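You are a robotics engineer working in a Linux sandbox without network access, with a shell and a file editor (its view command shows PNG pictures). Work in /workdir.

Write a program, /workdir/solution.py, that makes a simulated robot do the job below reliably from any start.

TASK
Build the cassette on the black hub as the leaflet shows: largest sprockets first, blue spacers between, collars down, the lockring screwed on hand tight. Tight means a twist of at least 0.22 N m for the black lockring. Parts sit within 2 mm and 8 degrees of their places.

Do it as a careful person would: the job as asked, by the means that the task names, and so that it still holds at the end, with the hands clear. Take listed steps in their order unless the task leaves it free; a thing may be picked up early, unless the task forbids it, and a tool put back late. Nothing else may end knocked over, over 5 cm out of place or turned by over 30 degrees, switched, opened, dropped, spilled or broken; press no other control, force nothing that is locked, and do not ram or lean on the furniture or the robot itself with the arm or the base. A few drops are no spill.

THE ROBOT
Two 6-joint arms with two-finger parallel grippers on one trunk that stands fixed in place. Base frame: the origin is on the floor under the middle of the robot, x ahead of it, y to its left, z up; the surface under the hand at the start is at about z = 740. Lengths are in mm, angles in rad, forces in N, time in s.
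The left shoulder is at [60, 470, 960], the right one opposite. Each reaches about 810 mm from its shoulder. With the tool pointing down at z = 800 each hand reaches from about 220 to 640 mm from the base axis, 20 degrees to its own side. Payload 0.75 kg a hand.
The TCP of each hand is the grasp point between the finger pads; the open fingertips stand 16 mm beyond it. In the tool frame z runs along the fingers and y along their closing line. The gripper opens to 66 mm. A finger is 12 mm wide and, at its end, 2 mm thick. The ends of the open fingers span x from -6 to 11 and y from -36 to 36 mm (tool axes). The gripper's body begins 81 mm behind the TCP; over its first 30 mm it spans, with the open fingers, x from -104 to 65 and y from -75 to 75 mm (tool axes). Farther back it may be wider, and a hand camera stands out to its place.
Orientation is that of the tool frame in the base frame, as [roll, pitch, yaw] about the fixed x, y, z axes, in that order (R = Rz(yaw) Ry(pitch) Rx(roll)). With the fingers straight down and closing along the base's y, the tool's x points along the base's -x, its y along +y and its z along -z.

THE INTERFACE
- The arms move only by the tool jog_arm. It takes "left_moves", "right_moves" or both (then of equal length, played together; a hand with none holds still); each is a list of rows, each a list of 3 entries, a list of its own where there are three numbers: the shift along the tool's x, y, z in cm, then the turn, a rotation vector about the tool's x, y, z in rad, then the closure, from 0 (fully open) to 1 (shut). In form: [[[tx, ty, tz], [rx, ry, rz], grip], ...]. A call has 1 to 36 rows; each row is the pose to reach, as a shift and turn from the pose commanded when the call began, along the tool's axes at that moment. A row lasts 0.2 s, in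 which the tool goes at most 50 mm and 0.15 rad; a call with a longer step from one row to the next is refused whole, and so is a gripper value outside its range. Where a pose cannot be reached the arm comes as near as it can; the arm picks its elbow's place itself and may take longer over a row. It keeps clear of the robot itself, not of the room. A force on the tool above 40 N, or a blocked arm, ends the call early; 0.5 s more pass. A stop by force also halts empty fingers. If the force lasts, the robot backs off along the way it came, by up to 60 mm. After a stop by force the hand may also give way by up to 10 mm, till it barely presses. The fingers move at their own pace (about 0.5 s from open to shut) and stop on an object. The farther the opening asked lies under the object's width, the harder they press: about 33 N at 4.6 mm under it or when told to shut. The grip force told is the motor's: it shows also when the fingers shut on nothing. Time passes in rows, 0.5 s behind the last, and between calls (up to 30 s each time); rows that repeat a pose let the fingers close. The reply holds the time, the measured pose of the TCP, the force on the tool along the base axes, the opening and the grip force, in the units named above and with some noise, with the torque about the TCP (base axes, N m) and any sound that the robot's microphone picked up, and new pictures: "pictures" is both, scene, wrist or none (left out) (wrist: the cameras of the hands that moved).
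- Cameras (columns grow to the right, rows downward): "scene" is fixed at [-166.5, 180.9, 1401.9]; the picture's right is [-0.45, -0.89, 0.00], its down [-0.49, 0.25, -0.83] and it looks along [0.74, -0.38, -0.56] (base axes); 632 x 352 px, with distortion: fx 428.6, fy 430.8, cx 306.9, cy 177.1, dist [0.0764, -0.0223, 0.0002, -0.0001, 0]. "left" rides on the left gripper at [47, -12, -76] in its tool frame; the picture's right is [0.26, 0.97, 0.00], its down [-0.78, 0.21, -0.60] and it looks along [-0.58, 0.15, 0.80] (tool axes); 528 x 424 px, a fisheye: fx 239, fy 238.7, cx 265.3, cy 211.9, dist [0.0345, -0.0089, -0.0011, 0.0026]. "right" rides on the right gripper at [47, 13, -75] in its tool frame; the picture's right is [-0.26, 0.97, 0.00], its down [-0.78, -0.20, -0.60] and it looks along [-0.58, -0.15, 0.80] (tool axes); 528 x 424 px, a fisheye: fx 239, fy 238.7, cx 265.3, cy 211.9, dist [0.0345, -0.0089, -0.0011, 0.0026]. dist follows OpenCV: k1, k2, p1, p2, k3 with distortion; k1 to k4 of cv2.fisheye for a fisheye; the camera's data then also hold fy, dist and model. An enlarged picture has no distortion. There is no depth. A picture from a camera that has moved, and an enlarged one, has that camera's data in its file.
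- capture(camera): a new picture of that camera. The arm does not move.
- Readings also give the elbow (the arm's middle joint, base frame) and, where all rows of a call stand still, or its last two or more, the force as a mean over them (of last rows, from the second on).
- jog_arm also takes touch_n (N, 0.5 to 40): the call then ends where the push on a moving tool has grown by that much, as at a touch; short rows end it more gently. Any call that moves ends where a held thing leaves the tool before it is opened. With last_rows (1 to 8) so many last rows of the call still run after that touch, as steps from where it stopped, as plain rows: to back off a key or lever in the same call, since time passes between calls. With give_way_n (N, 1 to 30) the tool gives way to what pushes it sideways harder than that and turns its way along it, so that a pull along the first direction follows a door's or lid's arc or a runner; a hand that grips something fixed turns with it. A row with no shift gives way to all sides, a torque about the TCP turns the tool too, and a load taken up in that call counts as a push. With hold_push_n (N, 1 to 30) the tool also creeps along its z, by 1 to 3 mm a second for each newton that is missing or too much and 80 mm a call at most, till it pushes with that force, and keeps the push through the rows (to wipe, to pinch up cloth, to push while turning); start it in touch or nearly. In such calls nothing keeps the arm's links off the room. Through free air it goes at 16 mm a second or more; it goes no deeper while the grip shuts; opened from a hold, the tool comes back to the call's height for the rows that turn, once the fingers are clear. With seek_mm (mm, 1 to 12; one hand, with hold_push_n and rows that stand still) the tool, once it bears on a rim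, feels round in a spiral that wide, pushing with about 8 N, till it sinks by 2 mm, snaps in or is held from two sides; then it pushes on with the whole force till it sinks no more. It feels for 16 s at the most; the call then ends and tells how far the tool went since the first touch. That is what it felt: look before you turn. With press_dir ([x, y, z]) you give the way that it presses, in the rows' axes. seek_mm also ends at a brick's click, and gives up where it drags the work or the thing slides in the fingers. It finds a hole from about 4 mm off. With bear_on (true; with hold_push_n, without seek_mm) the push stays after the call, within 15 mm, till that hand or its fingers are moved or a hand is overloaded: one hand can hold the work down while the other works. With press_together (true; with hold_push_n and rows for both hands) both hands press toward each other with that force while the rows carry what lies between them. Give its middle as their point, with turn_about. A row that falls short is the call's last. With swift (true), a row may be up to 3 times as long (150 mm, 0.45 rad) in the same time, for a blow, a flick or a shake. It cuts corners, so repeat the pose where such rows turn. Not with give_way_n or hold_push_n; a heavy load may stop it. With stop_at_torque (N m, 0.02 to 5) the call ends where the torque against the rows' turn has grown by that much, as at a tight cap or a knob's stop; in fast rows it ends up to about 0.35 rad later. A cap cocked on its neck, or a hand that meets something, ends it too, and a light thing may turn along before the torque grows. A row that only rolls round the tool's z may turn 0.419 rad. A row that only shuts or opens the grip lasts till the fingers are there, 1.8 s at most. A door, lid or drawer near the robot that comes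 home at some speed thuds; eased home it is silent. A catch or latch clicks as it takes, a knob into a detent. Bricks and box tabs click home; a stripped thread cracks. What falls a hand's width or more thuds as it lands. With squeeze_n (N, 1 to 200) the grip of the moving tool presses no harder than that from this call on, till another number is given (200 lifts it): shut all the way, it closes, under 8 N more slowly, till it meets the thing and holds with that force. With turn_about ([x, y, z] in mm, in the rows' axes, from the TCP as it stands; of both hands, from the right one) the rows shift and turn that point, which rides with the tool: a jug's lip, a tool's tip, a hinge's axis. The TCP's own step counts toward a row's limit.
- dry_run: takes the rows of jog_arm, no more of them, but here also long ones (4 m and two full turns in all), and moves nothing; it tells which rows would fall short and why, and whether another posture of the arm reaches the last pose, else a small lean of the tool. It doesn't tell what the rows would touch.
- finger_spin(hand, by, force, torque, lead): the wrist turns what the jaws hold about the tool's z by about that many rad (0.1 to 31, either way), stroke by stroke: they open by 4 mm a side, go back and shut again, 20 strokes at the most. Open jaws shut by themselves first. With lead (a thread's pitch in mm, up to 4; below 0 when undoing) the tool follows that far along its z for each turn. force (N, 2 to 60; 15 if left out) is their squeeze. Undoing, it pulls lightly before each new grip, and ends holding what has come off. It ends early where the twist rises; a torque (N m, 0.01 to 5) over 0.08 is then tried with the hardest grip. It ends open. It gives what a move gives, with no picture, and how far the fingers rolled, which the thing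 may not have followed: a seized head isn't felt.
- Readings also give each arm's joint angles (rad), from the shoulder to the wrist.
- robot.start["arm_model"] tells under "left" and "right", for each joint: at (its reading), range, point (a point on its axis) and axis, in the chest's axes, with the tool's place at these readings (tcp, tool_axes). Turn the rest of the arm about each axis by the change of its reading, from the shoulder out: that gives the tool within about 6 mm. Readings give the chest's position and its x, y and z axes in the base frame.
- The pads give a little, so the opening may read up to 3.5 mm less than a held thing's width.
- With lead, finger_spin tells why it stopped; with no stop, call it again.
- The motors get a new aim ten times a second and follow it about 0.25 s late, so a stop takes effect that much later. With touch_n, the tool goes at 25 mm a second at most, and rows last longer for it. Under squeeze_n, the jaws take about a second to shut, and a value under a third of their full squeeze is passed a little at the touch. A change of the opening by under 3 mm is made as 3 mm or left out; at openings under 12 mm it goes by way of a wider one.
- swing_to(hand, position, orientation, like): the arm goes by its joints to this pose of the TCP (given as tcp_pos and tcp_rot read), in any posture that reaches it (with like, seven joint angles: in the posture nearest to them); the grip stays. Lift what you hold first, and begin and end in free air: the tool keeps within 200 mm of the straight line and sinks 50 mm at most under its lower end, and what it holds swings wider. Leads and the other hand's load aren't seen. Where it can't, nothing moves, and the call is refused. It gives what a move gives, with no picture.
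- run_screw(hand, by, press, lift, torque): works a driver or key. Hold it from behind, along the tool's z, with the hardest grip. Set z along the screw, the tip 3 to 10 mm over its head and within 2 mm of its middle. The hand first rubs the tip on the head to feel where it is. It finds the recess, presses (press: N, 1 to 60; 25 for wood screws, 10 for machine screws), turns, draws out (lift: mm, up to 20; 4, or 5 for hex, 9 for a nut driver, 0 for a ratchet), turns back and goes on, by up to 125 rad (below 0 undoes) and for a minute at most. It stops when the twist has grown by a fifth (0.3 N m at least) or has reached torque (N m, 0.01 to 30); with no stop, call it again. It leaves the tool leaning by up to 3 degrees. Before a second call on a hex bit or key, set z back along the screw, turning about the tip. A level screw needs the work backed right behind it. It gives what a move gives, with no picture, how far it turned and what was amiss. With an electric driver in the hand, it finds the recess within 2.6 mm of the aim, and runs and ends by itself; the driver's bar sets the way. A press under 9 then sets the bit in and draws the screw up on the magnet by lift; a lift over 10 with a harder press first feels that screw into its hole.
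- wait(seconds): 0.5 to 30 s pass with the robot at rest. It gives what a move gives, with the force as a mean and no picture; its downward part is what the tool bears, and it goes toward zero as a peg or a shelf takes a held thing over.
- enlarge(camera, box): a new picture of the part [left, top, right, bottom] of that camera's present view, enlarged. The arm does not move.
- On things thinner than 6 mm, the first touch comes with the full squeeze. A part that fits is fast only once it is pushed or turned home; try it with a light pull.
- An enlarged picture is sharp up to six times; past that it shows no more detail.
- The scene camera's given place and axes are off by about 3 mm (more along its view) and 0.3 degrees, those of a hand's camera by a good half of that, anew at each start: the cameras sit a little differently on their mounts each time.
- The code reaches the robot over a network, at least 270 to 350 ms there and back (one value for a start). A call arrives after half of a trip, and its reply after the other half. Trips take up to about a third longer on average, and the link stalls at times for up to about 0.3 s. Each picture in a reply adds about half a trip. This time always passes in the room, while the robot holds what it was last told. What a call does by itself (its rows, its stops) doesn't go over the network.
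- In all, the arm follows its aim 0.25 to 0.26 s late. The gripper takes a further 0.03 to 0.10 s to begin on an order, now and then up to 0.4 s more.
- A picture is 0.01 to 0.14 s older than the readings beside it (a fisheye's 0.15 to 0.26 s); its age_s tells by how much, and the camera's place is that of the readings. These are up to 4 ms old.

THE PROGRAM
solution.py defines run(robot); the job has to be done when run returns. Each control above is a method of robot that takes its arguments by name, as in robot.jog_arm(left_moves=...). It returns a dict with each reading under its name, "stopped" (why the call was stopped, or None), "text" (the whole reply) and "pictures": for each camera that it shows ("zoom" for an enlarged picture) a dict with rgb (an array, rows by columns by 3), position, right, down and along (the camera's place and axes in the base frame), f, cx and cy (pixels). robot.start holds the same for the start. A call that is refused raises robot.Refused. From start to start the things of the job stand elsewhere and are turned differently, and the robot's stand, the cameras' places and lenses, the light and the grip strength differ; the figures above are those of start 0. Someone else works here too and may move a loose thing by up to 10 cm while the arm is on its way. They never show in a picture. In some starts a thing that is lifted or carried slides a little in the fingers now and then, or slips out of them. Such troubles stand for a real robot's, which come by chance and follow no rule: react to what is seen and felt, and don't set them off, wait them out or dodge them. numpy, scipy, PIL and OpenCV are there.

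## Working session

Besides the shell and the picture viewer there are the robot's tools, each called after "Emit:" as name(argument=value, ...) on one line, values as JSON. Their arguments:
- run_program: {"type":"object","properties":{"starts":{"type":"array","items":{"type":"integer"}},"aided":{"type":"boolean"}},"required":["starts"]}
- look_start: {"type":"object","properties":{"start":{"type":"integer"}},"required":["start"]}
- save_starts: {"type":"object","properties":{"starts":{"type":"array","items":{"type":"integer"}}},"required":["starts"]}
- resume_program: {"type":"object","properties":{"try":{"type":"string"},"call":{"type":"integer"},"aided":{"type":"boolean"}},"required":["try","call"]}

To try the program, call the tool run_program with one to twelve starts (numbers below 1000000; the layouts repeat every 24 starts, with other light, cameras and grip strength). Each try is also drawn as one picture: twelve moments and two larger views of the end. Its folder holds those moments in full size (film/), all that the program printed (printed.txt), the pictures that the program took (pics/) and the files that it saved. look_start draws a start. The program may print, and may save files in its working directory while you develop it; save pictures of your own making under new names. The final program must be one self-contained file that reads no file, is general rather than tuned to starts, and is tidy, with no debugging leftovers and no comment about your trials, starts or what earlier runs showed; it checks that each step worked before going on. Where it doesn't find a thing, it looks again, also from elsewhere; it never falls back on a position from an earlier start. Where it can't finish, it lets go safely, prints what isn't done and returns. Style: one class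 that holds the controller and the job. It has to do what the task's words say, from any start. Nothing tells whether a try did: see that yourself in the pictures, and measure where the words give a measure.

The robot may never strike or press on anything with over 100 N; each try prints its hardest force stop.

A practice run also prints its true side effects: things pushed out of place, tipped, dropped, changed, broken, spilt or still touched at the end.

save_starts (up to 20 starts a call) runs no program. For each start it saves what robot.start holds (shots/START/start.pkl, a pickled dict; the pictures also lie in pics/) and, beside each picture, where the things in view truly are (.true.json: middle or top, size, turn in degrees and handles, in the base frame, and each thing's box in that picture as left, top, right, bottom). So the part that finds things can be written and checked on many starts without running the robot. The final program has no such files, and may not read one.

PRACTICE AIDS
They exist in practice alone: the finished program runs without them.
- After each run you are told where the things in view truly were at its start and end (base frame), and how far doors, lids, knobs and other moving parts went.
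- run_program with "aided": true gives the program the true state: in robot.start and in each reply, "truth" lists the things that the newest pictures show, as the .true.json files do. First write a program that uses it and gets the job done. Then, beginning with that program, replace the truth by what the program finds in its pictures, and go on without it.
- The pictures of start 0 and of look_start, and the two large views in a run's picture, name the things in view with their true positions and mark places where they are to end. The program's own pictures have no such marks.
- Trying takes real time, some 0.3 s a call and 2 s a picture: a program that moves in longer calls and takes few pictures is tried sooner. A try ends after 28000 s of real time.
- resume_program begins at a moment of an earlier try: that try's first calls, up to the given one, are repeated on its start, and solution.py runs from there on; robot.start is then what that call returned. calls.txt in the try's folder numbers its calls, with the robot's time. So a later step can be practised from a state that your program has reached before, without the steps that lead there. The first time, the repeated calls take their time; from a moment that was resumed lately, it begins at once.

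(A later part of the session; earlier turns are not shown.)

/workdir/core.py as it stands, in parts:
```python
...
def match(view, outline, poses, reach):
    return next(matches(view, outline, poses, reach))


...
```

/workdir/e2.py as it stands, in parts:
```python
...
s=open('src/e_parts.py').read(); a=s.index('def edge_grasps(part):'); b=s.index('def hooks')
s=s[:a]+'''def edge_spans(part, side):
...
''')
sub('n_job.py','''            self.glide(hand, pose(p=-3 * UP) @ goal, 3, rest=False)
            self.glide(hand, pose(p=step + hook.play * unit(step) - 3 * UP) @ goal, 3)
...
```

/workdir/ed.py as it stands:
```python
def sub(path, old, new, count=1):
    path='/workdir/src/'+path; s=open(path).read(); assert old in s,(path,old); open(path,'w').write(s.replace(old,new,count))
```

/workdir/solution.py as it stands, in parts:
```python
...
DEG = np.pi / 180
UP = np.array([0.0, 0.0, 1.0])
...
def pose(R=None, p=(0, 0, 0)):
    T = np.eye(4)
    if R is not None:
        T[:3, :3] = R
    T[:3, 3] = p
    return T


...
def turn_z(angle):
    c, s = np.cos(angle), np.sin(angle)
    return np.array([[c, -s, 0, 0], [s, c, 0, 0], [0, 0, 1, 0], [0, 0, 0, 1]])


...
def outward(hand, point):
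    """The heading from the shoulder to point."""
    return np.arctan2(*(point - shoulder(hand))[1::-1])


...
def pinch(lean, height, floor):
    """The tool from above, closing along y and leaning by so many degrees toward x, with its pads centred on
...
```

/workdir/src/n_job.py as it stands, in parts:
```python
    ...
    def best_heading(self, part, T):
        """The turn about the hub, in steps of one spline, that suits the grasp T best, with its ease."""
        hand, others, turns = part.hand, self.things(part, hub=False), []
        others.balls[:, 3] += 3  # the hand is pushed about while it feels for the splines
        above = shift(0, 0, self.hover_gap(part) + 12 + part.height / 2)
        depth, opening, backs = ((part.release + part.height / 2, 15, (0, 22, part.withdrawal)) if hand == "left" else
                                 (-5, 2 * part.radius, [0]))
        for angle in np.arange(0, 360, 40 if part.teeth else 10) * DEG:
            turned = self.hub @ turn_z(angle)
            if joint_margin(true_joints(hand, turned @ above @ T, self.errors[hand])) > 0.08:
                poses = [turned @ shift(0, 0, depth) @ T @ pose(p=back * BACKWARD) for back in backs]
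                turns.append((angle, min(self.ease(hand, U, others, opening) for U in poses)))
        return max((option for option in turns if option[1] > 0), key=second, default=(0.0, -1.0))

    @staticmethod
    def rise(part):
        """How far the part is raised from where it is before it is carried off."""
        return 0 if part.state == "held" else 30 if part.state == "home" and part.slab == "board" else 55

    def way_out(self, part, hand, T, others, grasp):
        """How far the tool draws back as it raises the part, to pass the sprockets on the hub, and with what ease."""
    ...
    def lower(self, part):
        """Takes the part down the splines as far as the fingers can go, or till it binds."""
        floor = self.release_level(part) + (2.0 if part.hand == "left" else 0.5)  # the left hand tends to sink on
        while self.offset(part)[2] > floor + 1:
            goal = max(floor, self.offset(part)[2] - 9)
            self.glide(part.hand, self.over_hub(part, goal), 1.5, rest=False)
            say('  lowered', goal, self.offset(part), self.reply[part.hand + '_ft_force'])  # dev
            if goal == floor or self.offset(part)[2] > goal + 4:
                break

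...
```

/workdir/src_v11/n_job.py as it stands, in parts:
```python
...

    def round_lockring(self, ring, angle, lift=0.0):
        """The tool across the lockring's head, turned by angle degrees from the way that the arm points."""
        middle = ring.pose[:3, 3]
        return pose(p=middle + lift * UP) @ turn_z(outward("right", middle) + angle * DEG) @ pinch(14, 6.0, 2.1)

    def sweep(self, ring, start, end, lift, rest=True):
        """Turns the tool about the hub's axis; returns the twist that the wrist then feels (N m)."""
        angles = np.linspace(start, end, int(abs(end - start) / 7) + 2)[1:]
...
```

Emit:
run_program(starts=[160,161,162,163,164,165,166,167,168,169,170,171])

```text
start 160: the program ran to its end; ended at 1079 s after 508 calls; force stops 0; side effects: none; picture: runs/052_start160/film.png
truly, at the start (base frame, mm): sprocket cluster middle [420.0, 59.0, 812.0], turned 82.0 degrees; blue spacer middle [570.0, -240.0, 763.0], turned -114.0 degrees; twenty-one-tooth sprocket middle [430.0, 139.0, 794.0], turned -8.0 degrees; blue spacer middle [500.0, -395.0, 763.0], turned -114.0 degrees; nineteen-tooth sprocket middle [413.0, 20.0, 790.0], turned -8.0 degrees; blue spacer middle [612.0, -351.0, 763.0], turned -114.0 degrees; seventeen-tooth sprocket middle [436.0, 179.0, 786.0], turned -8.0 degrees; fifteen-tooth sprocket middle [426.0, 100.0, 782.0], turned -98.0 degrees; thirteen-tooth sprocket middle [646.0, -274.0, 764.0], turned -114.0 degrees; eleven-tooth sprocket middle [535.0, -317.0, 764.0], turned -114.0 degrees; black lockring middle [577.0, -429.0, 757.0], turned -114.0 degrees; sprocket holder middle [426.0, 99.0, 759.0], turned -98.0 degrees
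truly, at the end (base frame, mm): sprocket cluster middle [510.0, -105.0, 868.0], turned -50.0 degrees; twenty-one-tooth sprocket middle [510.0, -105.0, 877.0], turned -50.0 degrees; blue spacer middle [510.0, -105.0, 883.0], turned -149.0 degrees; nineteen-tooth sprocket middle [510.0, -105.0, 881.0], turned -90.0 degrees; blue spacer middle [510.0, -105.0, 879.0], turned -90.0 degrees; seventeen-tooth sprocket middle [510.0, -105.0, 885.0], turned -51.0 degrees; fifteen-tooth sprocket middle [510.0, -105.0, 888.0], turned -51.0 degrees; thirteen-tooth sprocket middle [510.0, -105.0, 893.0], turned -91.0 degrees; eleven-tooth sprocket middle [510.0, -105.0, 897.0], turned -131.0 degrees; black lockring middle [510.0, -105.0, 899.0], turned 144.0 degrees; peg board middle [573.0, -334.0, 752.0], turned -114.0 degrees
The cassette is built and its lockring is tight.

start 161: the program ran to its end; ended at 1076 s after 527 calls; force stops 0; side effects: none; picture: runs/052_start161/film.png
truly, at the start (base frame, mm): sprocket cluster middle [442.0, 43.0, 812.0], turned 77.0 degrees; blue spacer middle [344.0, -193.0, 763.0], turned -54.0 degrees; twenty-one-tooth sprocket middle [459.0, 122.0, 794.0], turned -13.0 degrees; blue spacer middle [444.0, -331.0, 763.0], turned -54.0 degrees; nineteen-tooth sprocket middle [432.0, 5.0, 790.0], turned -13.0 degrees; blue spacer middle [462.0, -213.0, 763.0], turned -54.0 degrees; seventeen-tooth sprocket middle [468.0, 161.0, 786.0], turned -13.0 degrees; fifteen-tooth sprocket middle [452.0, 83.0, 782.0], turned -103.0 degrees; thirteen-tooth sprocket middle [413.0, -144.0, 764.0], turned -54.0 degrees; eleven-tooth sprocket middle [394.0, -262.0, 764.0], turned -54.0 degrees; black lockring middle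 [512.0, -282.0, 757.0], turned -54.0 degrees; sprocket holder middle [452.0, 83.0, 759.0], turned -103.0 degrees; peg board middle [428.0, -237.0, 752.0], turned -54.0 degrees
truly, at the end (base frame, mm): sprocket cluster middle [510.0, -105.0, 868.0], turned -90.0 degrees; twenty-one-tooth sprocket middle [510.0, -105.0, 877.0], turned -51.0 degrees; blue spacer middle [510.0, -105.0, 883.0], turned 59.0 degrees; nineteen-tooth sprocket middle [510.0, -105.0, 881.0], turned -91.0 degrees; blue spacer middle [510.0, -105.0, 879.0], turned -121.0 degrees; seventeen-tooth sprocket middle [510.0, -105.0, 885.0], turned -51.0 degrees; fifteen-tooth sprocket middle [510.0, -105.0, 888.0], turned -91.0 degrees; thirteen-tooth sprocket middle [510.0, -105.0, 893.0], turned -10.0 degrees; eleven-tooth sprocket middle [510.0, -105.0, 897.0], turned 69.0 degrees; black lockring middle [510.0, -105.0, 899.0], turned -121.0 degrees; peg board middle [428.0, -237.0, 752.0], turned -54.0 degrees
The cassette is built and its lockring is tight.

start 162: the program ran to its end; ended at 1091 s after 545 calls; force stops 0; side effects: none; picture: runs/052_start162/film.png
truly, at the start (base frame, mm): sprocket cluster middle [524.0, 53.0, 812.0], turned 98.0 degrees; blue spacer middle [334.0, -151.0, 763.0], turned -76.0 degrees; twenty-one-tooth sprocket middle [511.0, 133.0, 794.0], turned 8.0 degrees; blue spacer middle [374.0, -317.0, 763.0], turned -76.0 degrees; nineteen-tooth sprocket middle [528.0, 14.0, 790.0], turned 8.0 degrees; blue spacer middle [435.0, -214.0, 763.0], turned -76.0 degrees; seventeen-tooth sprocket middle [506.0, 173.0, 786.0], turned 8.0 degrees; fifteen-tooth sprocket middle [518.0, 94.0, 782.0], turned -82.0 degrees; thirteen-tooth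 sprocket middle [415.0, -132.0, 764.0], turned -76.0 degrees; eleven-tooth sprocket middle [354.0, -234.0, 764.0], turned -76.0 degrees; black lockring middle [455.0, -297.0, 757.0], turned -76.0 degrees; peg board middle [395.0, -224.0, 752.0], turned -76.0 degrees; sprocket holder middle [518.0, 94.0, 759.0], turned -82.0 degrees
truly, at the end (base frame, mm): sprocket cluster middle [510.0, -105.0, 868.0], turned -90.0 degrees; blue spacer middle [510.0, -105.0, 875.0], turned 0.0 degrees; twenty-one-tooth sprocket middle [510.0, -105.0, 877.0], turned -90.0 degrees; nineteen-tooth sprocket middle [510.0, -105.0, 881.0], turned -90.0 degrees; blue spacer middle [510.0, -105.0, 879.0], turned -140.0 degrees; seventeen-tooth sprocket middle [510.0, -105.0, 885.0], turned -91.0 degrees; fifteen-tooth sprocket middle [510.0, -105.0, 888.0], turned -91.0 degrees; thirteen-tooth sprocket middle [510.0, -105.0, 892.0], turned -92.0 degrees; eleven-tooth sprocket middle [510.0, -105.0, 897.0], turned 28.0 degrees; black lockring middle [510.0, -105.0, 899.0], turned 119.0 degrees; new ratchet ring middle [470.0, 550.0, 744.0], turned -90.0 degrees; peg board middle [394.0, -224.0, 752.0], turned -76.0 degrees; black freehub body middle [500.0, 615.0, 760.0], turned -90.0 degrees; ratchet spring middle [540.0, 550.0, 743.0], turned -90.0 degrees
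The cassette is built and its lockring is tight.

start 163: the program ran to its end; ended at 1141 s after 553 calls; force stops 0; side effects: none; picture: runs/052_start163/film.png
truly, at the start (base frame, mm): sprocket cluster middle [429.0, -5.0, 812.0], turned 57.0 degrees; blue spacer middle [391.0, -201.0, 763.0], turned -117.0 degrees; twenty-one-tooth sprocket middle [472.0, 64.0, 794.0], turned -33.0 degrees; blue spacer middle [315.0, -353.0, 763.0], turned -117.0 degrees; nineteen-tooth sprocket middle [406.0, -37.0, 790.0], turned -33.0 degrees; blue spacer middle [428.0, -315.0, 763.0], turned -117.0 degrees; seventeen-tooth sprocket middle [495.0, 97.0, 786.0], turned -33.0 degrees; fifteen-tooth sprocket middle [452.0, 30.0, 782.0], turned -123.0 degrees; thirteen-tooth sprocket middle [466.0, -239.0, 764.0], turned -117.0 degrees; eleven-tooth sprocket middle [353.0, -277.0, 764.0], turned -117.0 degrees; black lockring middle [390.0, -391.0, 757.0], turned -117.0 degrees; peg board middle [390.0, -296.0, 752.0], turned -117.0 degrees; sprocket holder middle [452.0, 29.0, 759.0], turned -123.0 degrees
truly, at the end (base frame, mm): sprocket cluster middle [510.0, -105.0, 868.0], turned -50.0 degrees; twenty-one-tooth sprocket middle [510.0, -105.0, 877.0], turned -89.0 degrees; nineteen-tooth sprocket middle [510.0, -105.0, 881.0], turned -90.0 degrees; blue spacer middle [510.0, -105.0, 879.0], turned 0.0 degrees; seventeen-tooth sprocket middle [510.0, -105.0, 885.0], turned -50.0 degrees; fifteen-tooth sprocket middle [510.0, -105.0, 888.0], turned -91.0 degrees; thirteen-tooth sprocket middle [510.0, -105.0, 893.0], turned -171.0 degrees; eleven-tooth sprocket middle [510.0, -105.0, 897.0], turned -10.0 degrees; black lockring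 middle [510.0, -105.0, 899.0], turned -123.0 degrees; peg board middle [390.0, -296.0, 752.0], turned -117.0 degrees
The cassette is built and its lockring is tight.

start 164: the program ran to its end; ended at 1038 s after 468 calls; force stops 0; side effects: none; picture: runs/052_start164/film.png
truly, at the start (base frame, mm): sprocket cluster middle [463.0, 80.0, 812.0], turned 106.0 degrees; blue spacer middle [520.0, -237.0, 763.0], turned -94.0 degrees; twenty-one-tooth sprocket middle [439.0, 158.0, 794.0], turned 16.0 degrees; nineteen-tooth sprocket middle [472.0, 42.0, 790.0], turned 16.0 degrees; blue spacer middle [598.0, -328.0, 763.0], turned -94.0 degrees; seventeen-tooth sprocket middle [429.0, 197.0, 786.0], turned 16.0 degrees; fifteen-tooth sprocket middle [452.0, 120.0, 782.0], turned -74.0 degrees; thirteen-tooth sprocket middle [604.0, -243.0, 764.0], turned -94.0 degrees; eleven-tooth sprocket middle [514.0, -322.0, 764.0], turned -94.0 degrees; black lockring middle [592.0, -413.0, 757.0], turned -94.0 degrees; sprocket holder middle [452.0, 120.0, 759.0], turned -74.0 degrees; peg board middle [556.0, -325.0, 752.0], turned -94.0 degrees
truly, at the end (base frame, mm): sprocket cluster middle [510.0, -105.0, 868.0], turned -90.0 degrees; blue spacer middle [510.0, -105.0, 875.0], turned -100.0 degrees; twenty-one-tooth sprocket middle [510.0, -105.0, 877.0], turned -50.0 degrees; blue spacer middle [510.0, -105.0, 883.0], turned -121.0 degrees; nineteen-tooth sprocket middle [510.0, -105.0, 881.0], turned -90.0 degrees; blue spacer middle [510.0, -105.0, 879.0], turned -100.0 degrees; seventeen-tooth sprocket middle [510.0, -105.0, 885.0], turned -50.0 degrees; fifteen-tooth sprocket middle [510.0, -105.0, 888.0], turned -50.0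 degrees; thirteen-tooth sprocket middle [510.0, -105.0, 893.0], turned -90.0 degrees; eleven-tooth sprocket middle [510.0, -105.0, 897.0], turned -50.0 degrees; black lockring middle [510.0, -105.0, 899.0], turned 140.0 degrees; peg board middle [556.0, -325.0, 752.0], turned -94.0 degrees
The cassette is built and its lockring is tight.

start 165: the program ran to its end; ended at 1152 s after 575 calls; force stops 0; side effects: none; picture: runs/052_start165/film.png
truly, at the start (base frame, mm): sprocket cluster middle [465.0, 49.0, 812.0], turned 108.0 degrees; blue spacer middle [408.0, -244.0, 763.0], turned -100.0 degrees; twenty-one-tooth sprocket middle [438.0, 125.0, 794.0], turned 18.0 degrees; blue spacer middle [379.0, -411.0, 763.0], turned -100.0 degrees; nineteen-tooth sprocket middle [476.0, 11.0, 790.0], turned 18.0 degrees; blue spacer middle [476.0, -342.0, 763.0], turned -100.0 degrees; seventeen-tooth sprocket middle [426.0, 163.0, 786.0], turned 18.0 degrees; fifteen-tooth sprocket middle [452.0, 88.0, 782.0], turned -72.0 degrees; thirteen-tooth sprocket middle [490.0, -258.0, 764.0], turned -100.0 degrees; eleven-tooth sprocket middle [393.0, -327.0, 764.0], turned -100.0 degrees; black lockring middle [462.0, -425.0, 757.0], turned -100.0 degrees; peg board middle [435.0, -335.0, 752.0], turned -100.0 degrees; sprocket holder middle [452.0, 88.0, 759.0], turned -72.0 degrees
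truly, at the end (base frame, mm): sprocket cluster middle [510.0, -106.0, 868.0], turned -90.0 degrees; blue spacer middle [510.0, -105.0, 875.0], turned 179.0 degrees; twenty-one-tooth sprocket middle [510.0, -105.0, 877.0], turned -51.0 degrees; blue spacer middle [510.0, -105.0, 883.0], turned 35.0 degrees; nineteen-tooth sprocket middle [510.0, -105.0, 881.0], turned -90.0 degrees; blue spacer middle [510.0, -105.0, 879.0], turned -151.0 degrees; seventeen-tooth sprocket middle [510.0, -105.0, 885.0], turned -90.0 degrees; fifteen-tooth sprocket middle [510.0, -105.0, 889.0], turned -90.0 degrees; thirteen-tooth sprocket middle [510.0, -106.0, 893.0], turned -130.0 degrees; eleven-tooth sprocket middle [510.0, -105.0, 897.0], turned 30.0 degrees; black lockring middle [510.0, -105.0, 899.0], turned 121.0 degrees; peg board middle [434.0, -335.0, 752.0], turned -100.0 degrees
Trouble: the third spacer left the fingers
Trouble: the 17-tooth sprocket left the fingers
The cassette is built and its lockring is tight.

start 166: the program ran to its end; ended at 1065 s after 505 calls; force stops 0; side effects: none; picture: runs/052_start166/film.png
truly, at the start (base frame, mm): sprocket cluster middle [446.0, 18.0, 812.0], turned 104.0 degrees; blue spacer middle [458.0, -301.0, 763.0], turned -62.0 degrees; twenty-one-tooth sprocket middle [424.0, 96.0, 794.0], turned 14.0 degrees; blue spacer middle [539.0, -450.0, 763.0], turned -62.0 degrees; nineteen-tooth sprocket middle [454.0, -20.0, 790.0], turned 14.0 degrees; blue spacer middle [573.0, -335.0, 763.0], turned -62.0 degrees; seventeen-tooth sprocket middle [415.0, 135.0, 786.0], turned 14.0 degrees; fifteen-tooth sprocket middle [436.0, 59.0, 782.0], turned -76.0 degrees; thirteen-tooth sprocket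 middle [532.0, -261.0, 764.0], turned -62.0 degrees; eleven-tooth sprocket middle [499.0, -375.0, 764.0], turned -62.0 degrees; black lockring middle [613.0, -410.0, 757.0], turned -62.0 degrees; sprocket holder middle [436.0, 58.0, 759.0], turned -76.0 degrees
truly, at the end (base frame, mm): sprocket cluster middle [510.0, -105.0, 868.0], turned -50.0 degrees; blue spacer middle [510.0, -105.0, 875.0], turned -120.0 degrees; twenty-one-tooth sprocket middle [510.0, -105.0, 877.0], turned -51.0 degrees; blue spacer middle [510.0, -105.0, 883.0], turned 21.0 degrees; nineteen-tooth sprocket middle [510.0, -105.0, 881.0], turned -50.0 degrees; blue spacer middle [510.0, -105.0, 879.0], turned -1.0 degrees; seventeen-tooth sprocket middle [510.0, -105.0, 885.0], turned -50.0 degrees; fifteen-tooth sprocket middle [510.0, -105.0, 888.0], turned -90.0 degrees; thirteen-tooth sprocket middle [510.0, -105.0, 893.0], turned -50.0 degrees; eleven-tooth sprocket middle [510.0, -105.0, 897.0], turned 30.0 degrees; black lockring middle [510.0, -105.0, 899.0], turned -167.0 degrees; peg board middle [536.0, -355.0, 752.0], turned -62.0 degrees
The cassette is built and its lockring is tight.

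start 167: the program ran to its end; ended at 1109 s after 530 calls; force stops 0; side effects: none; picture: runs/052_start167/film.png
truly, at the start (base frame, mm): sprocket cluster middle [471.0, 53.0, 812.0], turned 100.0 degrees; blue spacer middle [518.0, -268.0, 763.0], turned -127.0 degrees; twenty-one-tooth sprocket middle [454.0, 132.0, 794.0], turned 10.0 degrees; blue spacer middle [414.0, -403.0, 763.0], turned -127.0 degrees; nineteen-tooth sprocket middle [476.0, 14.0, 790.0], turned 10.0 degrees; blue spacer middle [533.0, -387.0, 763.0], turned -127.0 degrees; seventeen-tooth sprocket middle [448.0, 172.0, 786.0], turned 10.0 degrees; fifteen-tooth sprocket middle [463.0, 94.0, 782.0], turned -80.0 degrees; thirteen-tooth sprocket middle [585.0, -319.0, 764.0], turned -127.0 degrees; eleven-tooth sprocket middle [466.0, -336.0, 764.0], turned -127.0 degrees; black lockring middle [481.0, -454.0, 757.0], turned -127.0 degrees; sprocket holder middle [464.0, 93.0, 759.0], turned -80.0 degrees; peg board middle [500.0, -361.0, 752.0], turned -127.0 degrees
truly, at the end (base frame, mm): sprocket cluster middle [510.0, -105.0, 868.0], turned -90.0 degrees; blue spacer middle [510.0, -105.0, 875.0], turned -130.0 degrees; twenty-one-tooth sprocket middle [510.0, -105.0, 877.0], turned -90.0 degrees; blue spacer middle [510.0, -105.0, 883.0], turned 0.0 degrees; nineteen-tooth sprocket middle [510.0, -105.0, 881.0], turned -90.0 degrees; blue spacer middle [510.0, -105.0, 879.0], turned -140.0 degrees; seventeen-tooth sprocket middle [510.0, -105.0, 885.0], turned -90.0 degrees; fifteen-tooth sprocket middle [510.0, -105.0, 888.0], turned -91.0 degrees; thirteen-tooth sprocket middle [510.0, -105.0, 893.0], turned -90.0 degrees; eleven-tooth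 sprocket middle [510.0, -105.0, 897.0], turned -170.0 degrees; black lockring middle [510.0, -105.0, 899.0], turned -140.0 degrees; peg board middle [499.0, -361.0, 752.0], turned -127.0 degrees
The cassette is built and its lockring is tight.

start 168: the program ran to its end; ended at 1093 s after 503 calls; force stops 0; side effects: none; picture: runs/052_start168/film.png
truly, at the start (base frame, mm): sprocket cluster middle [429.0, 17.0, 812.0], turned 105.0 degrees; blue spacer middle [427.0, -197.0, 763.0], turned -98.0 degrees; twenty-one-tooth sprocket middle [405.0, 95.0, 794.0], turned 15.0 degrees; blue spacer middle [404.0, -365.0, 763.0], turned -98.0 degrees; nineteen-tooth sprocket middle [437.0, -21.0, 790.0], turned 15.0 degrees; blue spacer middle [499.0, -292.0, 763.0], turned -98.0 degrees; seventeen-tooth sprocket middle [396.0, 133.0, 786.0], turned 15.0 degrees; fifteen-tooth sprocket middle [418.0, 57.0, 782.0], turned -75.0 degrees; thirteen-tooth sprocket middle [510.0, -208.0, 764.0], turned -98.0 degrees; eleven-tooth sprocket middle [416.0, -281.0, 764.0], turned -98.0 degrees; black lockring middle [488.0, -376.0, 757.0], turned -98.0 degrees; sprocket holder middle [418.0, 56.0, 759.0], turned -75.0 degrees; peg board middle [457.0, -287.0, 752.0], turned -98.0 degrees
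truly, at the end (base frame, mm): sprocket cluster middle [510.0, -105.0, 868.0], turned -130.0 degrees; blue spacer middle [510.0, -105.0, 875.0], turned -139.0 degrees; twenty-one-tooth sprocket middle [510.0, -105.0, 877.0], turned -90.0 degrees; blue spacer middle [510.0, -105.0, 883.0], turned -170.0 degrees; nineteen-tooth sprocket middle [510.0, -105.0, 881.0], turned -50.0 degrees; blue spacer middle [510.0, -105.0, 879.0], turned -110.0 degrees; seventeen-tooth sprocket middle [510.0, -105.0, 886.0], turned -50.0 degrees; fifteen-tooth sprocket middle [510.0, -105.0, 889.0], turned -50.0 degrees; thirteen-tooth sprocket middle [510.0, -105.0, 893.0], turned -130.0 degrees; eleven-tooth sprocket middle [510.0, -105.0, 897.0], turned -9.0 degrees; black lockring middle [510.0, -105.0, 899.0], turned -143.0 degrees; peg board middle [457.0, -287.0, 752.0], turned -98.0 degrees; new ratchet ring middle [470.0, 550.0, 744.0], turned -90.0 degrees; black freehub body middle [500.0, 615.0, 760.0], turned -90.0 degrees; ratchet spring middle [540.0, 550.0, 743.0], turned -90.0 degrees
The cassette is built and its lockring is tight.

start 169: the program ran to its end; ended at 1063 s after 506 calls; force stops 0; side effects: none; picture: runs/052_start169/film.png
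truly, at the start (base frame, mm): sprocket cluster middle [441.0, 16.0, 812.0], turned 62.0 degrees; blue spacer middle [417.0, -252.0, 763.0], turned -86.0 degrees; twenty-one-tooth sprocket middle [478.0, 88.0, 794.0], turned -28.0 degrees; blue spacer middle [429.0, -422.0, 763.0], turned -86.0 degrees; nineteen-tooth sprocket middle [421.0, -17.0, 790.0], turned -28.0 degrees; blue spacer middle [507.0, -331.0, 763.0], turned -86.0 degrees; seventeen-tooth sprocket middle [497.0, 123.0, 786.0], turned -28.0 degrees; fifteen-tooth sprocket middle [461.0, 53.0, 782.0], turned -118.0 degrees; thirteen-tooth sprocket middle [501.0, -246.0, 764.0], turned -86.0 degrees; eleven-tooth sprocket middle [423.0, -337.0, 764.0], turned -86.0 degrees; black lockring middle [513.0, -416.0, 757.0], turned -86.0 degrees; sprocket holder middle [460.0, 52.0, 759.0], turned -118.0 degrees; peg board middle [465.0, -334.0, 752.0], turned -86.0 degrees
truly, at the end (base frame, mm): sprocket cluster middle [510.0, -105.0, 868.0], turned -90.0 degrees; blue spacer middle [510.0, -105.0, 875.0], turned -150.0 degrees; twenty-one-tooth sprocket middle [510.0, -105.0, 877.0], turned -50.0 degrees; blue spacer middle [510.0, -106.0, 883.0], turned -150.0 degrees; nineteen-tooth sprocket middle [510.0, -105.0, 881.0], turned -90.0 degrees; blue spacer middle [510.0, -105.0, 879.0], turned -110.0 degrees; seventeen-tooth sprocket middle [510.0, -105.0, 886.0], turned -51.0 degrees; fifteen-tooth sprocket middle [510.0, -105.0, 889.0], turned -91.0 degrees; thirteen-tooth sprocket middle [510.0, -105.0, 893.0], turned -91.0 degrees; eleven-tooth sprocket middle [510.0, -105.0, 897.0], turned -171.0 degrees; black lockring middle [510.0, -105.0, 899.0], turned -178.0 degrees; peg board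 middle [465.0, -334.0, 752.0], turned -86.0 degrees
The cassette is built and its lockring is tight.

start 170: the program ran to its end; ended at 1009 s after 459 calls; force stops 0; side effects: none; picture: runs/052_start170/film.png
truly, at the start (base frame, mm): sprocket cluster middle [437.0, 36.0, 812.0], turned 103.0 degrees; blue spacer middle [495.0, -281.0, 763.0], turned -86.0 degrees; twenty-one-tooth sprocket middle [418.0, 115.0, 794.0], turned 13.0 degrees; blue spacer middle [507.0, -451.0, 763.0], turned -86.0 degrees; nineteen-tooth sprocket middle [444.0, -2.0, 790.0], turned 13.0 degrees; blue spacer middle [585.0, -361.0, 763.0], turned -86.0 degrees; seventeen-tooth sprocket middle [409.0, 154.0, 786.0], turned 13.0 degrees; fifteen-tooth sprocket middle [428.0, 77.0, 782.0], turned -77.0 degrees; thirteen-tooth sprocket middle [579.0, -276.0, 764.0], turned -86.0 degrees; eleven-tooth sprocket middle [501.0, -366.0, 764.0], turned -86.0 degrees; black lockring middle [590.0, -445.0, 757.0], turned -86.0 degrees; sprocket holder middle [428.0, 76.0, 759.0], turned -77.0 degrees; peg board middle [543.0, -363.0, 752.0], turned -86.0 degrees
truly, at the end (base frame, mm): sprocket cluster middle [510.0, -105.0, 868.0], turned -50.0 degrees; blue spacer middle [510.0, -105.0, 875.0], turned -100.0 degrees; twenty-one-tooth sprocket middle [510.0, -105.0, 877.0], turned -50.0 degrees; blue spacer middle [510.0, -105.0, 883.0], turned -100.0 degrees; nineteen-tooth sprocket middle [510.0, -105.0, 881.0], turned -90.0 degrees; blue spacer middle [510.0, -105.0, 879.0], turned -99.0 degrees; seventeen-tooth sprocket middle [510.0, -105.0, 885.0], turned -50.0 degrees; fifteen-tooth sprocket middle [510.0, -105.0, 888.0], turned -90.0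 degrees; thirteen-tooth sprocket middle [510.0, -105.0, 893.0], turned -90.0 degrees; eleven-tooth sprocket middle [510.0, -105.0, 897.0], turned -10.0 degrees; black lockring middle [510.0, -105.0, 899.0], turned 172.0 degrees; peg board middle [543.0, -363.0, 752.0], turned -86.0 degrees
The cassette is built and its lockring is tight.

start 171: the program ran to its end; ended at 1024 s after 507 calls; force stops 0; side effects: none; picture: runs/052_start171/film.png
truly, at the start (base frame, mm): sprocket cluster middle [522.0, 44.0, 812.0], turned 95.0 degrees; blue spacer middle [434.0, -287.0, 763.0], turned -61.0 degrees; twenty-one-tooth sprocket middle [513.0, 124.0, 794.0], turned 5.0 degrees; blue spacer middle [516.0, -435.0, 763.0], turned -61.0 degrees; nineteen-tooth sprocket middle [523.0, 5.0, 790.0], turned 5.0 degrees; blue spacer middle [548.0, -320.0, 763.0], turned -61.0 degrees; seventeen-tooth sprocket middle [510.0, 164.0, 786.0], turned 5.0 degrees; fifteen-tooth sprocket middle [518.0, 85.0, 782.0], turned -85.0 degrees; thirteen-tooth sprocket middle [507.0, -246.0, 764.0], turned -61.0 degrees; eleven-tooth sprocket middle [475.0, -361.0, 764.0], turned -61.0 degrees; black lockring middle [590.0, -394.0, 757.0], turned -61.0 degrees; sprocket holder middle [518.0, 84.0, 759.0], turned -85.0 degrees; peg board middle [512.0, -341.0, 752.0], turned -61.0 degrees
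truly, at the end (base frame, mm): sprocket cluster middle [510.0, -105.0, 868.0], turned -90.0 degrees; blue spacer middle [510.0, -105.0, 875.0], turned 40.0 degrees; twenty-one-tooth sprocket middle [510.0, -105.0, 877.0], turned -90.0 degrees; blue spacer middle [510.0, -105.0, 883.0], turned 45.0 degrees; nineteen-tooth sprocket middle [510.0, -106.0, 881.0], turned -90.0 degrees; blue spacer middle [510.0, -105.0, 879.0], turned 0.0 degrees; seventeen-tooth sprocket middle [510.0, -105.0, 885.0], turned -90.0 degrees; fifteen-tooth sprocket middle [510.0, -105.0, 888.0], turned -90.0 degrees; thirteen-tooth sprocket middle [510.0, -105.0, 893.0], turned -90.0 degrees; eleven-tooth sprocket middle [510.0, -105.0, 897.0], turned -130.0 degrees; black lockring middle [510.0, -105.0, 899.0], turned -159.0 degrees; peg board middle [511.0, -341.0, 752.0], turned -61.0 degrees; ratchet spring middle [540.0, 550.0, 743.0], turned -90.0 degrees
The cassette is built and its lockring is tight.
```

View /workdir/runs/052_start165/film.png

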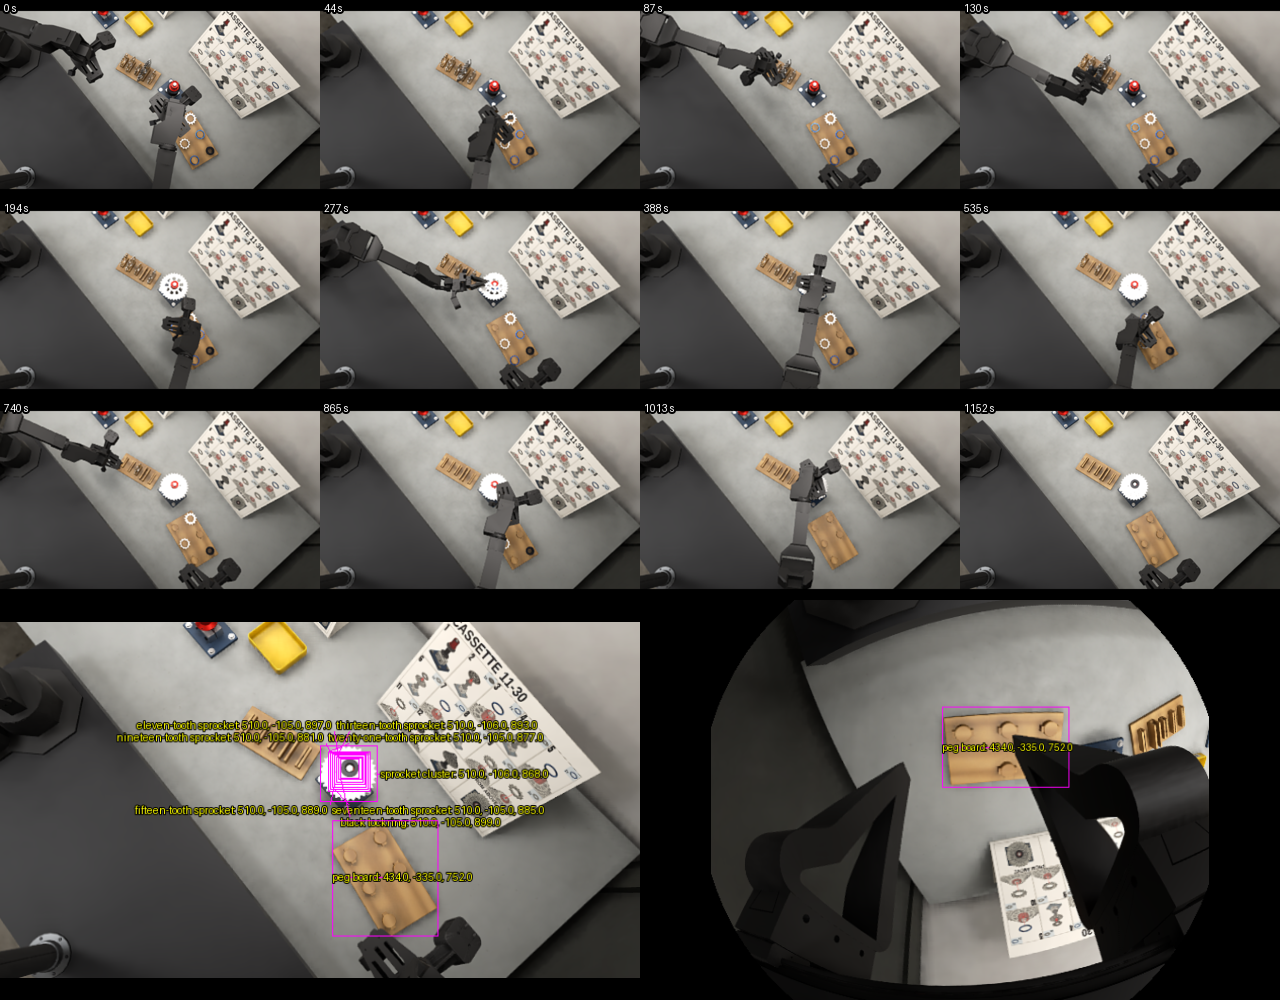

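```bash
cd /workdir && python3 - <<'EOF'
import glob,re,numpy as np
np.set_printoptions(linewidth=220,precision=2,suppress=True)
free=[]
for f in sorted(glob.glob('runs/04[6-9]*/dev.txt')+glob.glob('runs/051*/dev.txt')):
    S=[]
    for l in open(f):
        m=re.match(r'\s*stroke (\d+) (\w+) \[(.*)\] (\S+) (\S+)',l)
        if m: S.append((m[2]=='True',np.array(m[3].split(),float)[1:],float(m[5])))
    if not S: continue
    light=[s for s in S if not s[0]]; firm=[s for s in S if s[0]]
    free+=[s[1][0] for s in light[:-2]]
    if not firm: continue
    a=firm[-1][1]
    print(f[5:17],'light end %.2f'%light[-1][1][0],'grip %.0f'%firm[-1][2],'n firm',len(firm),'first',firm[0][1][:4],'| last n',len(a),'mean of last 8 %.2f'%a[-8:].mean(),'top3',np.sort(a)[-3:])
free=np.array(free); print('free',len(free),free.mean(),free.std(),np.percentile(free,[90,99]))
EOF
```

```text
046_start100 light end 0.27 grip 32 n firm 1 first [0.36 0.31 0.41 0.51] | last n 4 mean of last 8 0.40 top3 [0.36 0.41 0.51]
046_start101 light end 0.02 grip 33 n firm 1 first [-0.07  0.07 -0.06  0.04] | last n 27 mean of last 8 0.15 top3 [0.13 0.32 0.47]
046_start102 light end 0.03 grip 33 n firm 2 first [-0.05  0.07  0.03  0.03] | last n 7 mean of last 8 0.33 top3 [0.36 0.4  0.45]
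046_start103 light end 0.24 grip 33 n firm 1 first [0.39 0.39 0.31 0.35] | last n 5 mean of last 8 0.38 top3 [0.39 0.39 0.46]
046_start104 light end -0.02 grip 33 n firm 2 first [0.1  0.09 0.06 0.01] | last n 2 mean of last 8 0.45 top3 [0.38 0.52]
046_start105 light end 0.11 grip 21 n firm 1 first [0.2  0.29 0.28 0.15] | last n 6 mean of last 8 0.28 top3 [0.29 0.32 0.43]
046_start106 light end 0.19 grip 32 n firm 1 first [0.23 0.35 0.44] | last n 3 mean of last 8 0.34 top3 [0.23 0.35 0.44]
046_start107 light end 0.27 grip 30 n firm 1 first [0.38 0.4  0.47] | last n 3 mean of last 8 0.42 top3 [0.38 0.4  0.47]
046_start108 light end 0.03 grip 26 n firm 2 first [ 0.01  0.02  0.1  -0.  ] | last n 28 mean of last 8 0.27 top3 [0.32 0.33 0.37]
046_start109 light end 0.23 grip 22 n firm 1 first [0.14 0.28 0.37 0.3 ] | last n 28 mean of last 8 0.29 top3 [0.37 0.37 0.38]
046_start110 light end 0.25 grip 26 n firm 1 first [0.36 0.31 0.33 0.37] | last n 14 mean of last 8 0.33 top3 [0.4  0.41 0.45]
046_start111 light end 0.31 grip 26 n firm 1 first [0.42 0.38 0.25 0.23] | last n 10 mean of last 8 0.33 top3 [0.4  0.42 0.45]
047_start112 light end 0.20 grip 24 n firm 1 first [0.19 0.27 0.37 0.3 ] | last n 7 mean of last 8 0.31 top3 [0.32 0.37 0.44]
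047_start113 light end -0.02 grip 19 n firm 2 first [0.02 0.03 0.05 0.05] | last n 28 mean of last 8 0.29 top3 [0.35 0.39 0.42]
047_start114 light end 0.03 grip 26 n firm 3 first [-0.01  0.07  0.01 -0.01] | last n 28 mean of last 8 0.12 top3 [0.32 0.34 0.35]
047_start115 light end -0.01 grip 29 n firm 2 first [ 0.05 -0.    0.01  0.01] | last n 28 mean of last 8 0.29 top3 [0.38 0.4  0.42]
047_start116 light end 0.24 grip 30 n firm 1 first [0.44] | last n 1 mean of last 8 0.44 top3 [0.44]
047_start117 light end 0.08 grip 31 n firm 2 first [-0.07  0.05  0.05 -0.04] | last n 23 mean of last 8 0.36 top3 [0.38 0.4  0.43]
047_start118 light end 0.10 grip 33 n firm 2 first [-0.04  0.06 -0.03 -0.  ] | last n 2 mean of last 8 0.37 top3 [0.3  0.44]
047_start119 light end 0.00 grip 33 n firm 1 first [ 0.03 -0.05  0.06  0.08] | last n 25 mean of last 8 0.09 top3 [0.09 0.14 0.45]
047_start120 light end 0.19 grip 33 n firm 1 first [0.31 0.35 0.34 0.5 ] | last n 4 mean of last 8 0.38 top3 [0.34 0.35 0.5 ]
047_start123 light end 0.01 grip 32 n firm 2 first [ 0.05 -0.01  0.03  0.08] | last n 4 mean of last 8 0.26 top3 [0.18 0.39 0.44]
048_start124 light end 0.29 grip 32 n firm 1 first [0.37 0.28 0.27 0.37] | last n 9 mean of last 8 0.34 top3 [0.37 0.39 0.48]
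048_start125 light end 0.03 grip 33 n firm 1 first [0.02 0.06 0.01 0.01] | last n 27 mean of last 8 0.26 top3 [0.37 0.4  0.55]
048_start126 light end 0.32 grip 33 n firm 1 first [0.39 0.26 0.28 0.45] | last n 4 mean of last 8 0.35 top3 [0.28 0.39 0.45]
048_start127 light end 0.17 grip 30 n firm 1 first [0.2  0.21 0.3  0.31] | last n 10 mean of last 8 0.33 top3 [0.37 0.38 0.43]
048_start128 light end 0.03 grip 32 n firm 2 first [ 0.11 -0.02  0.06  0.07] | last n 5 mean of last 8 0.35 top3 [0.38 0.4  0.43]
048_start129 light end 0.01 grip 26 n firm 2 first [-0.01 -0.02 -0.04  0.04] | last n 28 mean of last 8 0.26 top3 [0.32 0.35 0.37]
048_start130 light end 0.04 grip 33 n firm 1 first [ 0.01 -0.01  0.   -0.01] | last n 26 mean of last 8 0.14 top3 [0.11 0.35 0.53]
048_start131 light end 0.36 grip 33 n firm 1 first [0.48] | last n 1 mean of last 8 0.48 top3 [0.48]
048_start132 light end 0.00 grip 33 n firm 1 first [0.18 0.34 0.37 0.41] | last n 9 mean of last 8 0.34 top3 [0.37 0.41 0.43]
048_start133 light end 0.21 grip 33 n firm 1 first [0.31 0.4  0.43] | last n 3 mean of last 8 0.38 top3 [0.31 0.4  0.43]
048_start134 light end 0.00 grip 29 n firm 2 first [0.01 0.03 0.01 0.08] | last n 24 mean of last 8 0.36 top3 [0.38 0.41 0.43]
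048_start139 light end 0.02 grip 34 n firm 1 first [0.4  0.35 0.26 0.22] | last n 9 mean of last 8 0.30 top3 [0.38 0.4  0.43]
049_start135 light end 0.21 grip 31 n firm 1 first [0.33 0.38 0.33 0.25] | last n 20 mean of last 8 0.28 top3 [0.38 0.39 0.44]
049_start136 light end 0.05 grip 25 n firm 2 first [-0.03  0.03  0.    0.07] | last n 28 mean of last 8 0.33 top3 [0.37 0.39 0.4 ]
049_start137 light end 0.34 grip 33 n firm 1 first [0.48] | last n 1 mean of last 8 0.48 top3 [0.48]
049_start138 light end 0.35 grip 22 n firm 1 first [0.24 0.19 0.2  0.35] | last n 7 mean of last 8 0.32 top3 [0.41 0.41 0.45]
049_start141 light end 0.09 grip 33 n firm 2 first [-0.05 -0.04 -0.01 -0.08] | last n 2 mean of last 8 0.33 top3 [0.21 0.44]
049_start142 light end 0.26 grip 30 n firm 1 first [0.3  0.29 0.21 0.25] | last n 10 mean of last 8 0.32 top3 [0.37 0.37 0.42]
049_start143 light end 0.01 grip 33 n firm 2 first [-0.02 -0.03  0.05 -0.04] | last n 8 mean of last 8 0.29 top3 [0.39 0.4  0.45]
049_start144 light end 0.10 grip 33 n firm 1 first [-0.05  0.06  0.06 -0.06] | last n 26 mean of last 8 0.14 top3 [0.12 0.16 0.45]
049_start145 light end 0.06 grip 33 n firm 2 first [-0.06  0.02 -0.05 -0.03] | last n 18 mean of last 8 0.35 top3 [0.38 0.42 0.45]
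049_start146 light end 0.28 grip 33 n firm 1 first [0.24 0.4  0.37 0.26] | last n 6 mean of last 8 0.32 top3 [0.37 0.4  0.44]
049_start147 light end 0.22 grip 33 n firm 1 first [0.32 0.32 0.26 0.34] | last n 5 mean of last 8 0.33 top3 [0.32 0.34 0.43]
051_start148 light end 0.23 grip 33 n firm 1 first [0.34 0.48] | last n 2 mean of last 8 0.41 top3 [0.34 0.48]
051_start149 light end 0.30 grip 29 n firm 1 first [0.3  0.3  0.39 0.32] | last n 7 mean of last 8 0.35 top3 [0.39 0.39 0.46]
051_start150 light end 0.17 grip 30 n firm 1 first [0.24 0.35 0.44] | last n 3 mean of last 8 0.34 top3 [0.24 0.35 0.44]
051_start151 light end 0.05 grip 21 n firm 1 first [0.16 0.29 0.28 0.32] | last n 28 mean of last 8 0.28 top3 [0.32 0.36 0.38]
051_start152 light end 0.00 grip 33 n firm 2 first [0.08 0.11 0.13 0.15] | last n 28 mean of last 8 0.36 top3 [0.41 0.41 0.44]
051_start153 light end 0.29 grip 23 n firm 1 first [0.3  0.18 0.2  0.31] | last n 28 mean of last 8 0.27 top3 [0.33 0.38 0.38]
051_start154 light end 0.34 grip 33 n firm 1 first [0.5] | last n 1 mean of last 8 0.50 top3 [0.5]
051_start155 light end 0.04 grip 33 n firm 2 first [ 0.   -0.01  0.01 -0.01] | last n 19 mean of last 8 0.36 top3 [0.4  0.42 0.45]
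051_start156 light end 0.21 grip 31 n firm 1 first [0.21 0.28 0.3  0.37] | last n 9 mean of last 8 0.30 top3 [0.34 0.37 0.42]
051_start157 light end 0.04 grip 32 n firm 1 first [0.35 0.32 0.4  0.43] | last n 4 mean of last 8 0.37 top3 [0.35 0.4  0.43]
051_start158 light end 0.04 grip 29 n firm 2 first [0.01 0.03 0.05 0.09] | last n 28 mean of last 8 0.33 top3 [0.39 0.39 0.4 ]
051_start159 light end 0.22 grip 27 n firm 1 first [0.17 0.16 0.21 0.26] | last n 16 mean of last 8 0.31 top3 [0.4  0.41 0.47]
free 481 0.032141372141372145 0.03393446008831157 [0.08 0.1 ]
```

```bash
cd /workdir && python3 - <<'EOF'
from ed import sub
sub('n_job.py','''    @staticmethod
    def round_lockring(ring, angle, lift=0.0):
        """The tool across the lockring's head, turned by angle degrees from the way that the arm points."""
        middle = ring.pose[:3, 3]
        return pose(p=middle + lift * UP) @ turn_z(outward("right", middle) + angle * DEG) @ pinch(14, 6.0, 2.1)
''','''    def round_lockring(self, ring, angle, lift=0.0):
        """The tool across the lockring's head, turned by angle degrees from the way that the arm points.  The higher
        the head stands over the last sprocket, the farther the fingers reach down it."""
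        middle = ring.pose[:3, 3]
        floor = np.interp(middle[2] - self.hub[2, 3], (1.2, 3.2), (2.1, 0.8))
        return pose(p=middle + lift * UP) @ turn_z(outward("right", middle) + angle * DEG) @ pinch(14, 6.0, floor)
''')
sub('n_job.py','# the left hand tends to sink on','# room for the soft arm to sink')
sub('n_job.py','# the hand is pushed about while it feels for the splines','# room for the circles with which the hand feels for the splines')
EOF
python3 build.py final && awk 'length>120' solution.py | wc -l; diff final_v1.py solution.py; python3 fake.py 3 | tail -3; cp solution.py final_v2.py
```

```text
0
1491c1491
<         others.balls[:, 3] += 3  # the hand is pushed about while it feels for the splines
---
>         others.balls[:, 3] += 3  # room for the circles with which the hand feels for the splines
1864c1864
<         floor = self.release_level(part) + (2.0 if part.hand == "left" else 0.5)  # the left hand tends to sink on
---
>         floor = self.release_level(part) + (2.0 if part.hand == "left" else 0.5)  # room for the soft arm to sink
1954,1956c1954,1956
<     @staticmethod
<     def round_lockring(ring, angle, lift=0.0):
<         """The tool across the lockring's head, turned by angle degrees from the way that the arm points."""
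---
>     def round_lockring(self, ring, angle, lift=0.0):
>         """The tool across the lockring's head, turned by angle degrees from the way that the arm points.  The higher
>         the head stands over the last sprocket, the farther the fingers reach down it."""
1958c1958,1959
<         return pose(p=middle + lift * UP) @ turn_z(outward("right", middle) + angle * DEG) @ pinch(14, 6.0, 2.1)
---
>         floor = np.interp(middle[2] - self.hub[2, 3], (1.2, 3.2), (2.1, 0.8))
>         return pose(p=middle + lift * UP) @ turn_z(outward("right", middle) + angle * DEG) @ pinch(14, 6.0, floor)
   11-tooth sprocket  carry 382 grasp right rim True 0.0 1.0 0.81 0.77 89.76 back 0
   lockring           carry 425 grasp right rim True 0.0 1.0 0.71 0.77 81.78 back 0|ring margin 0.64|ring margin 0.83|ring margin 0.64
   rows 2262 cpu 7
```

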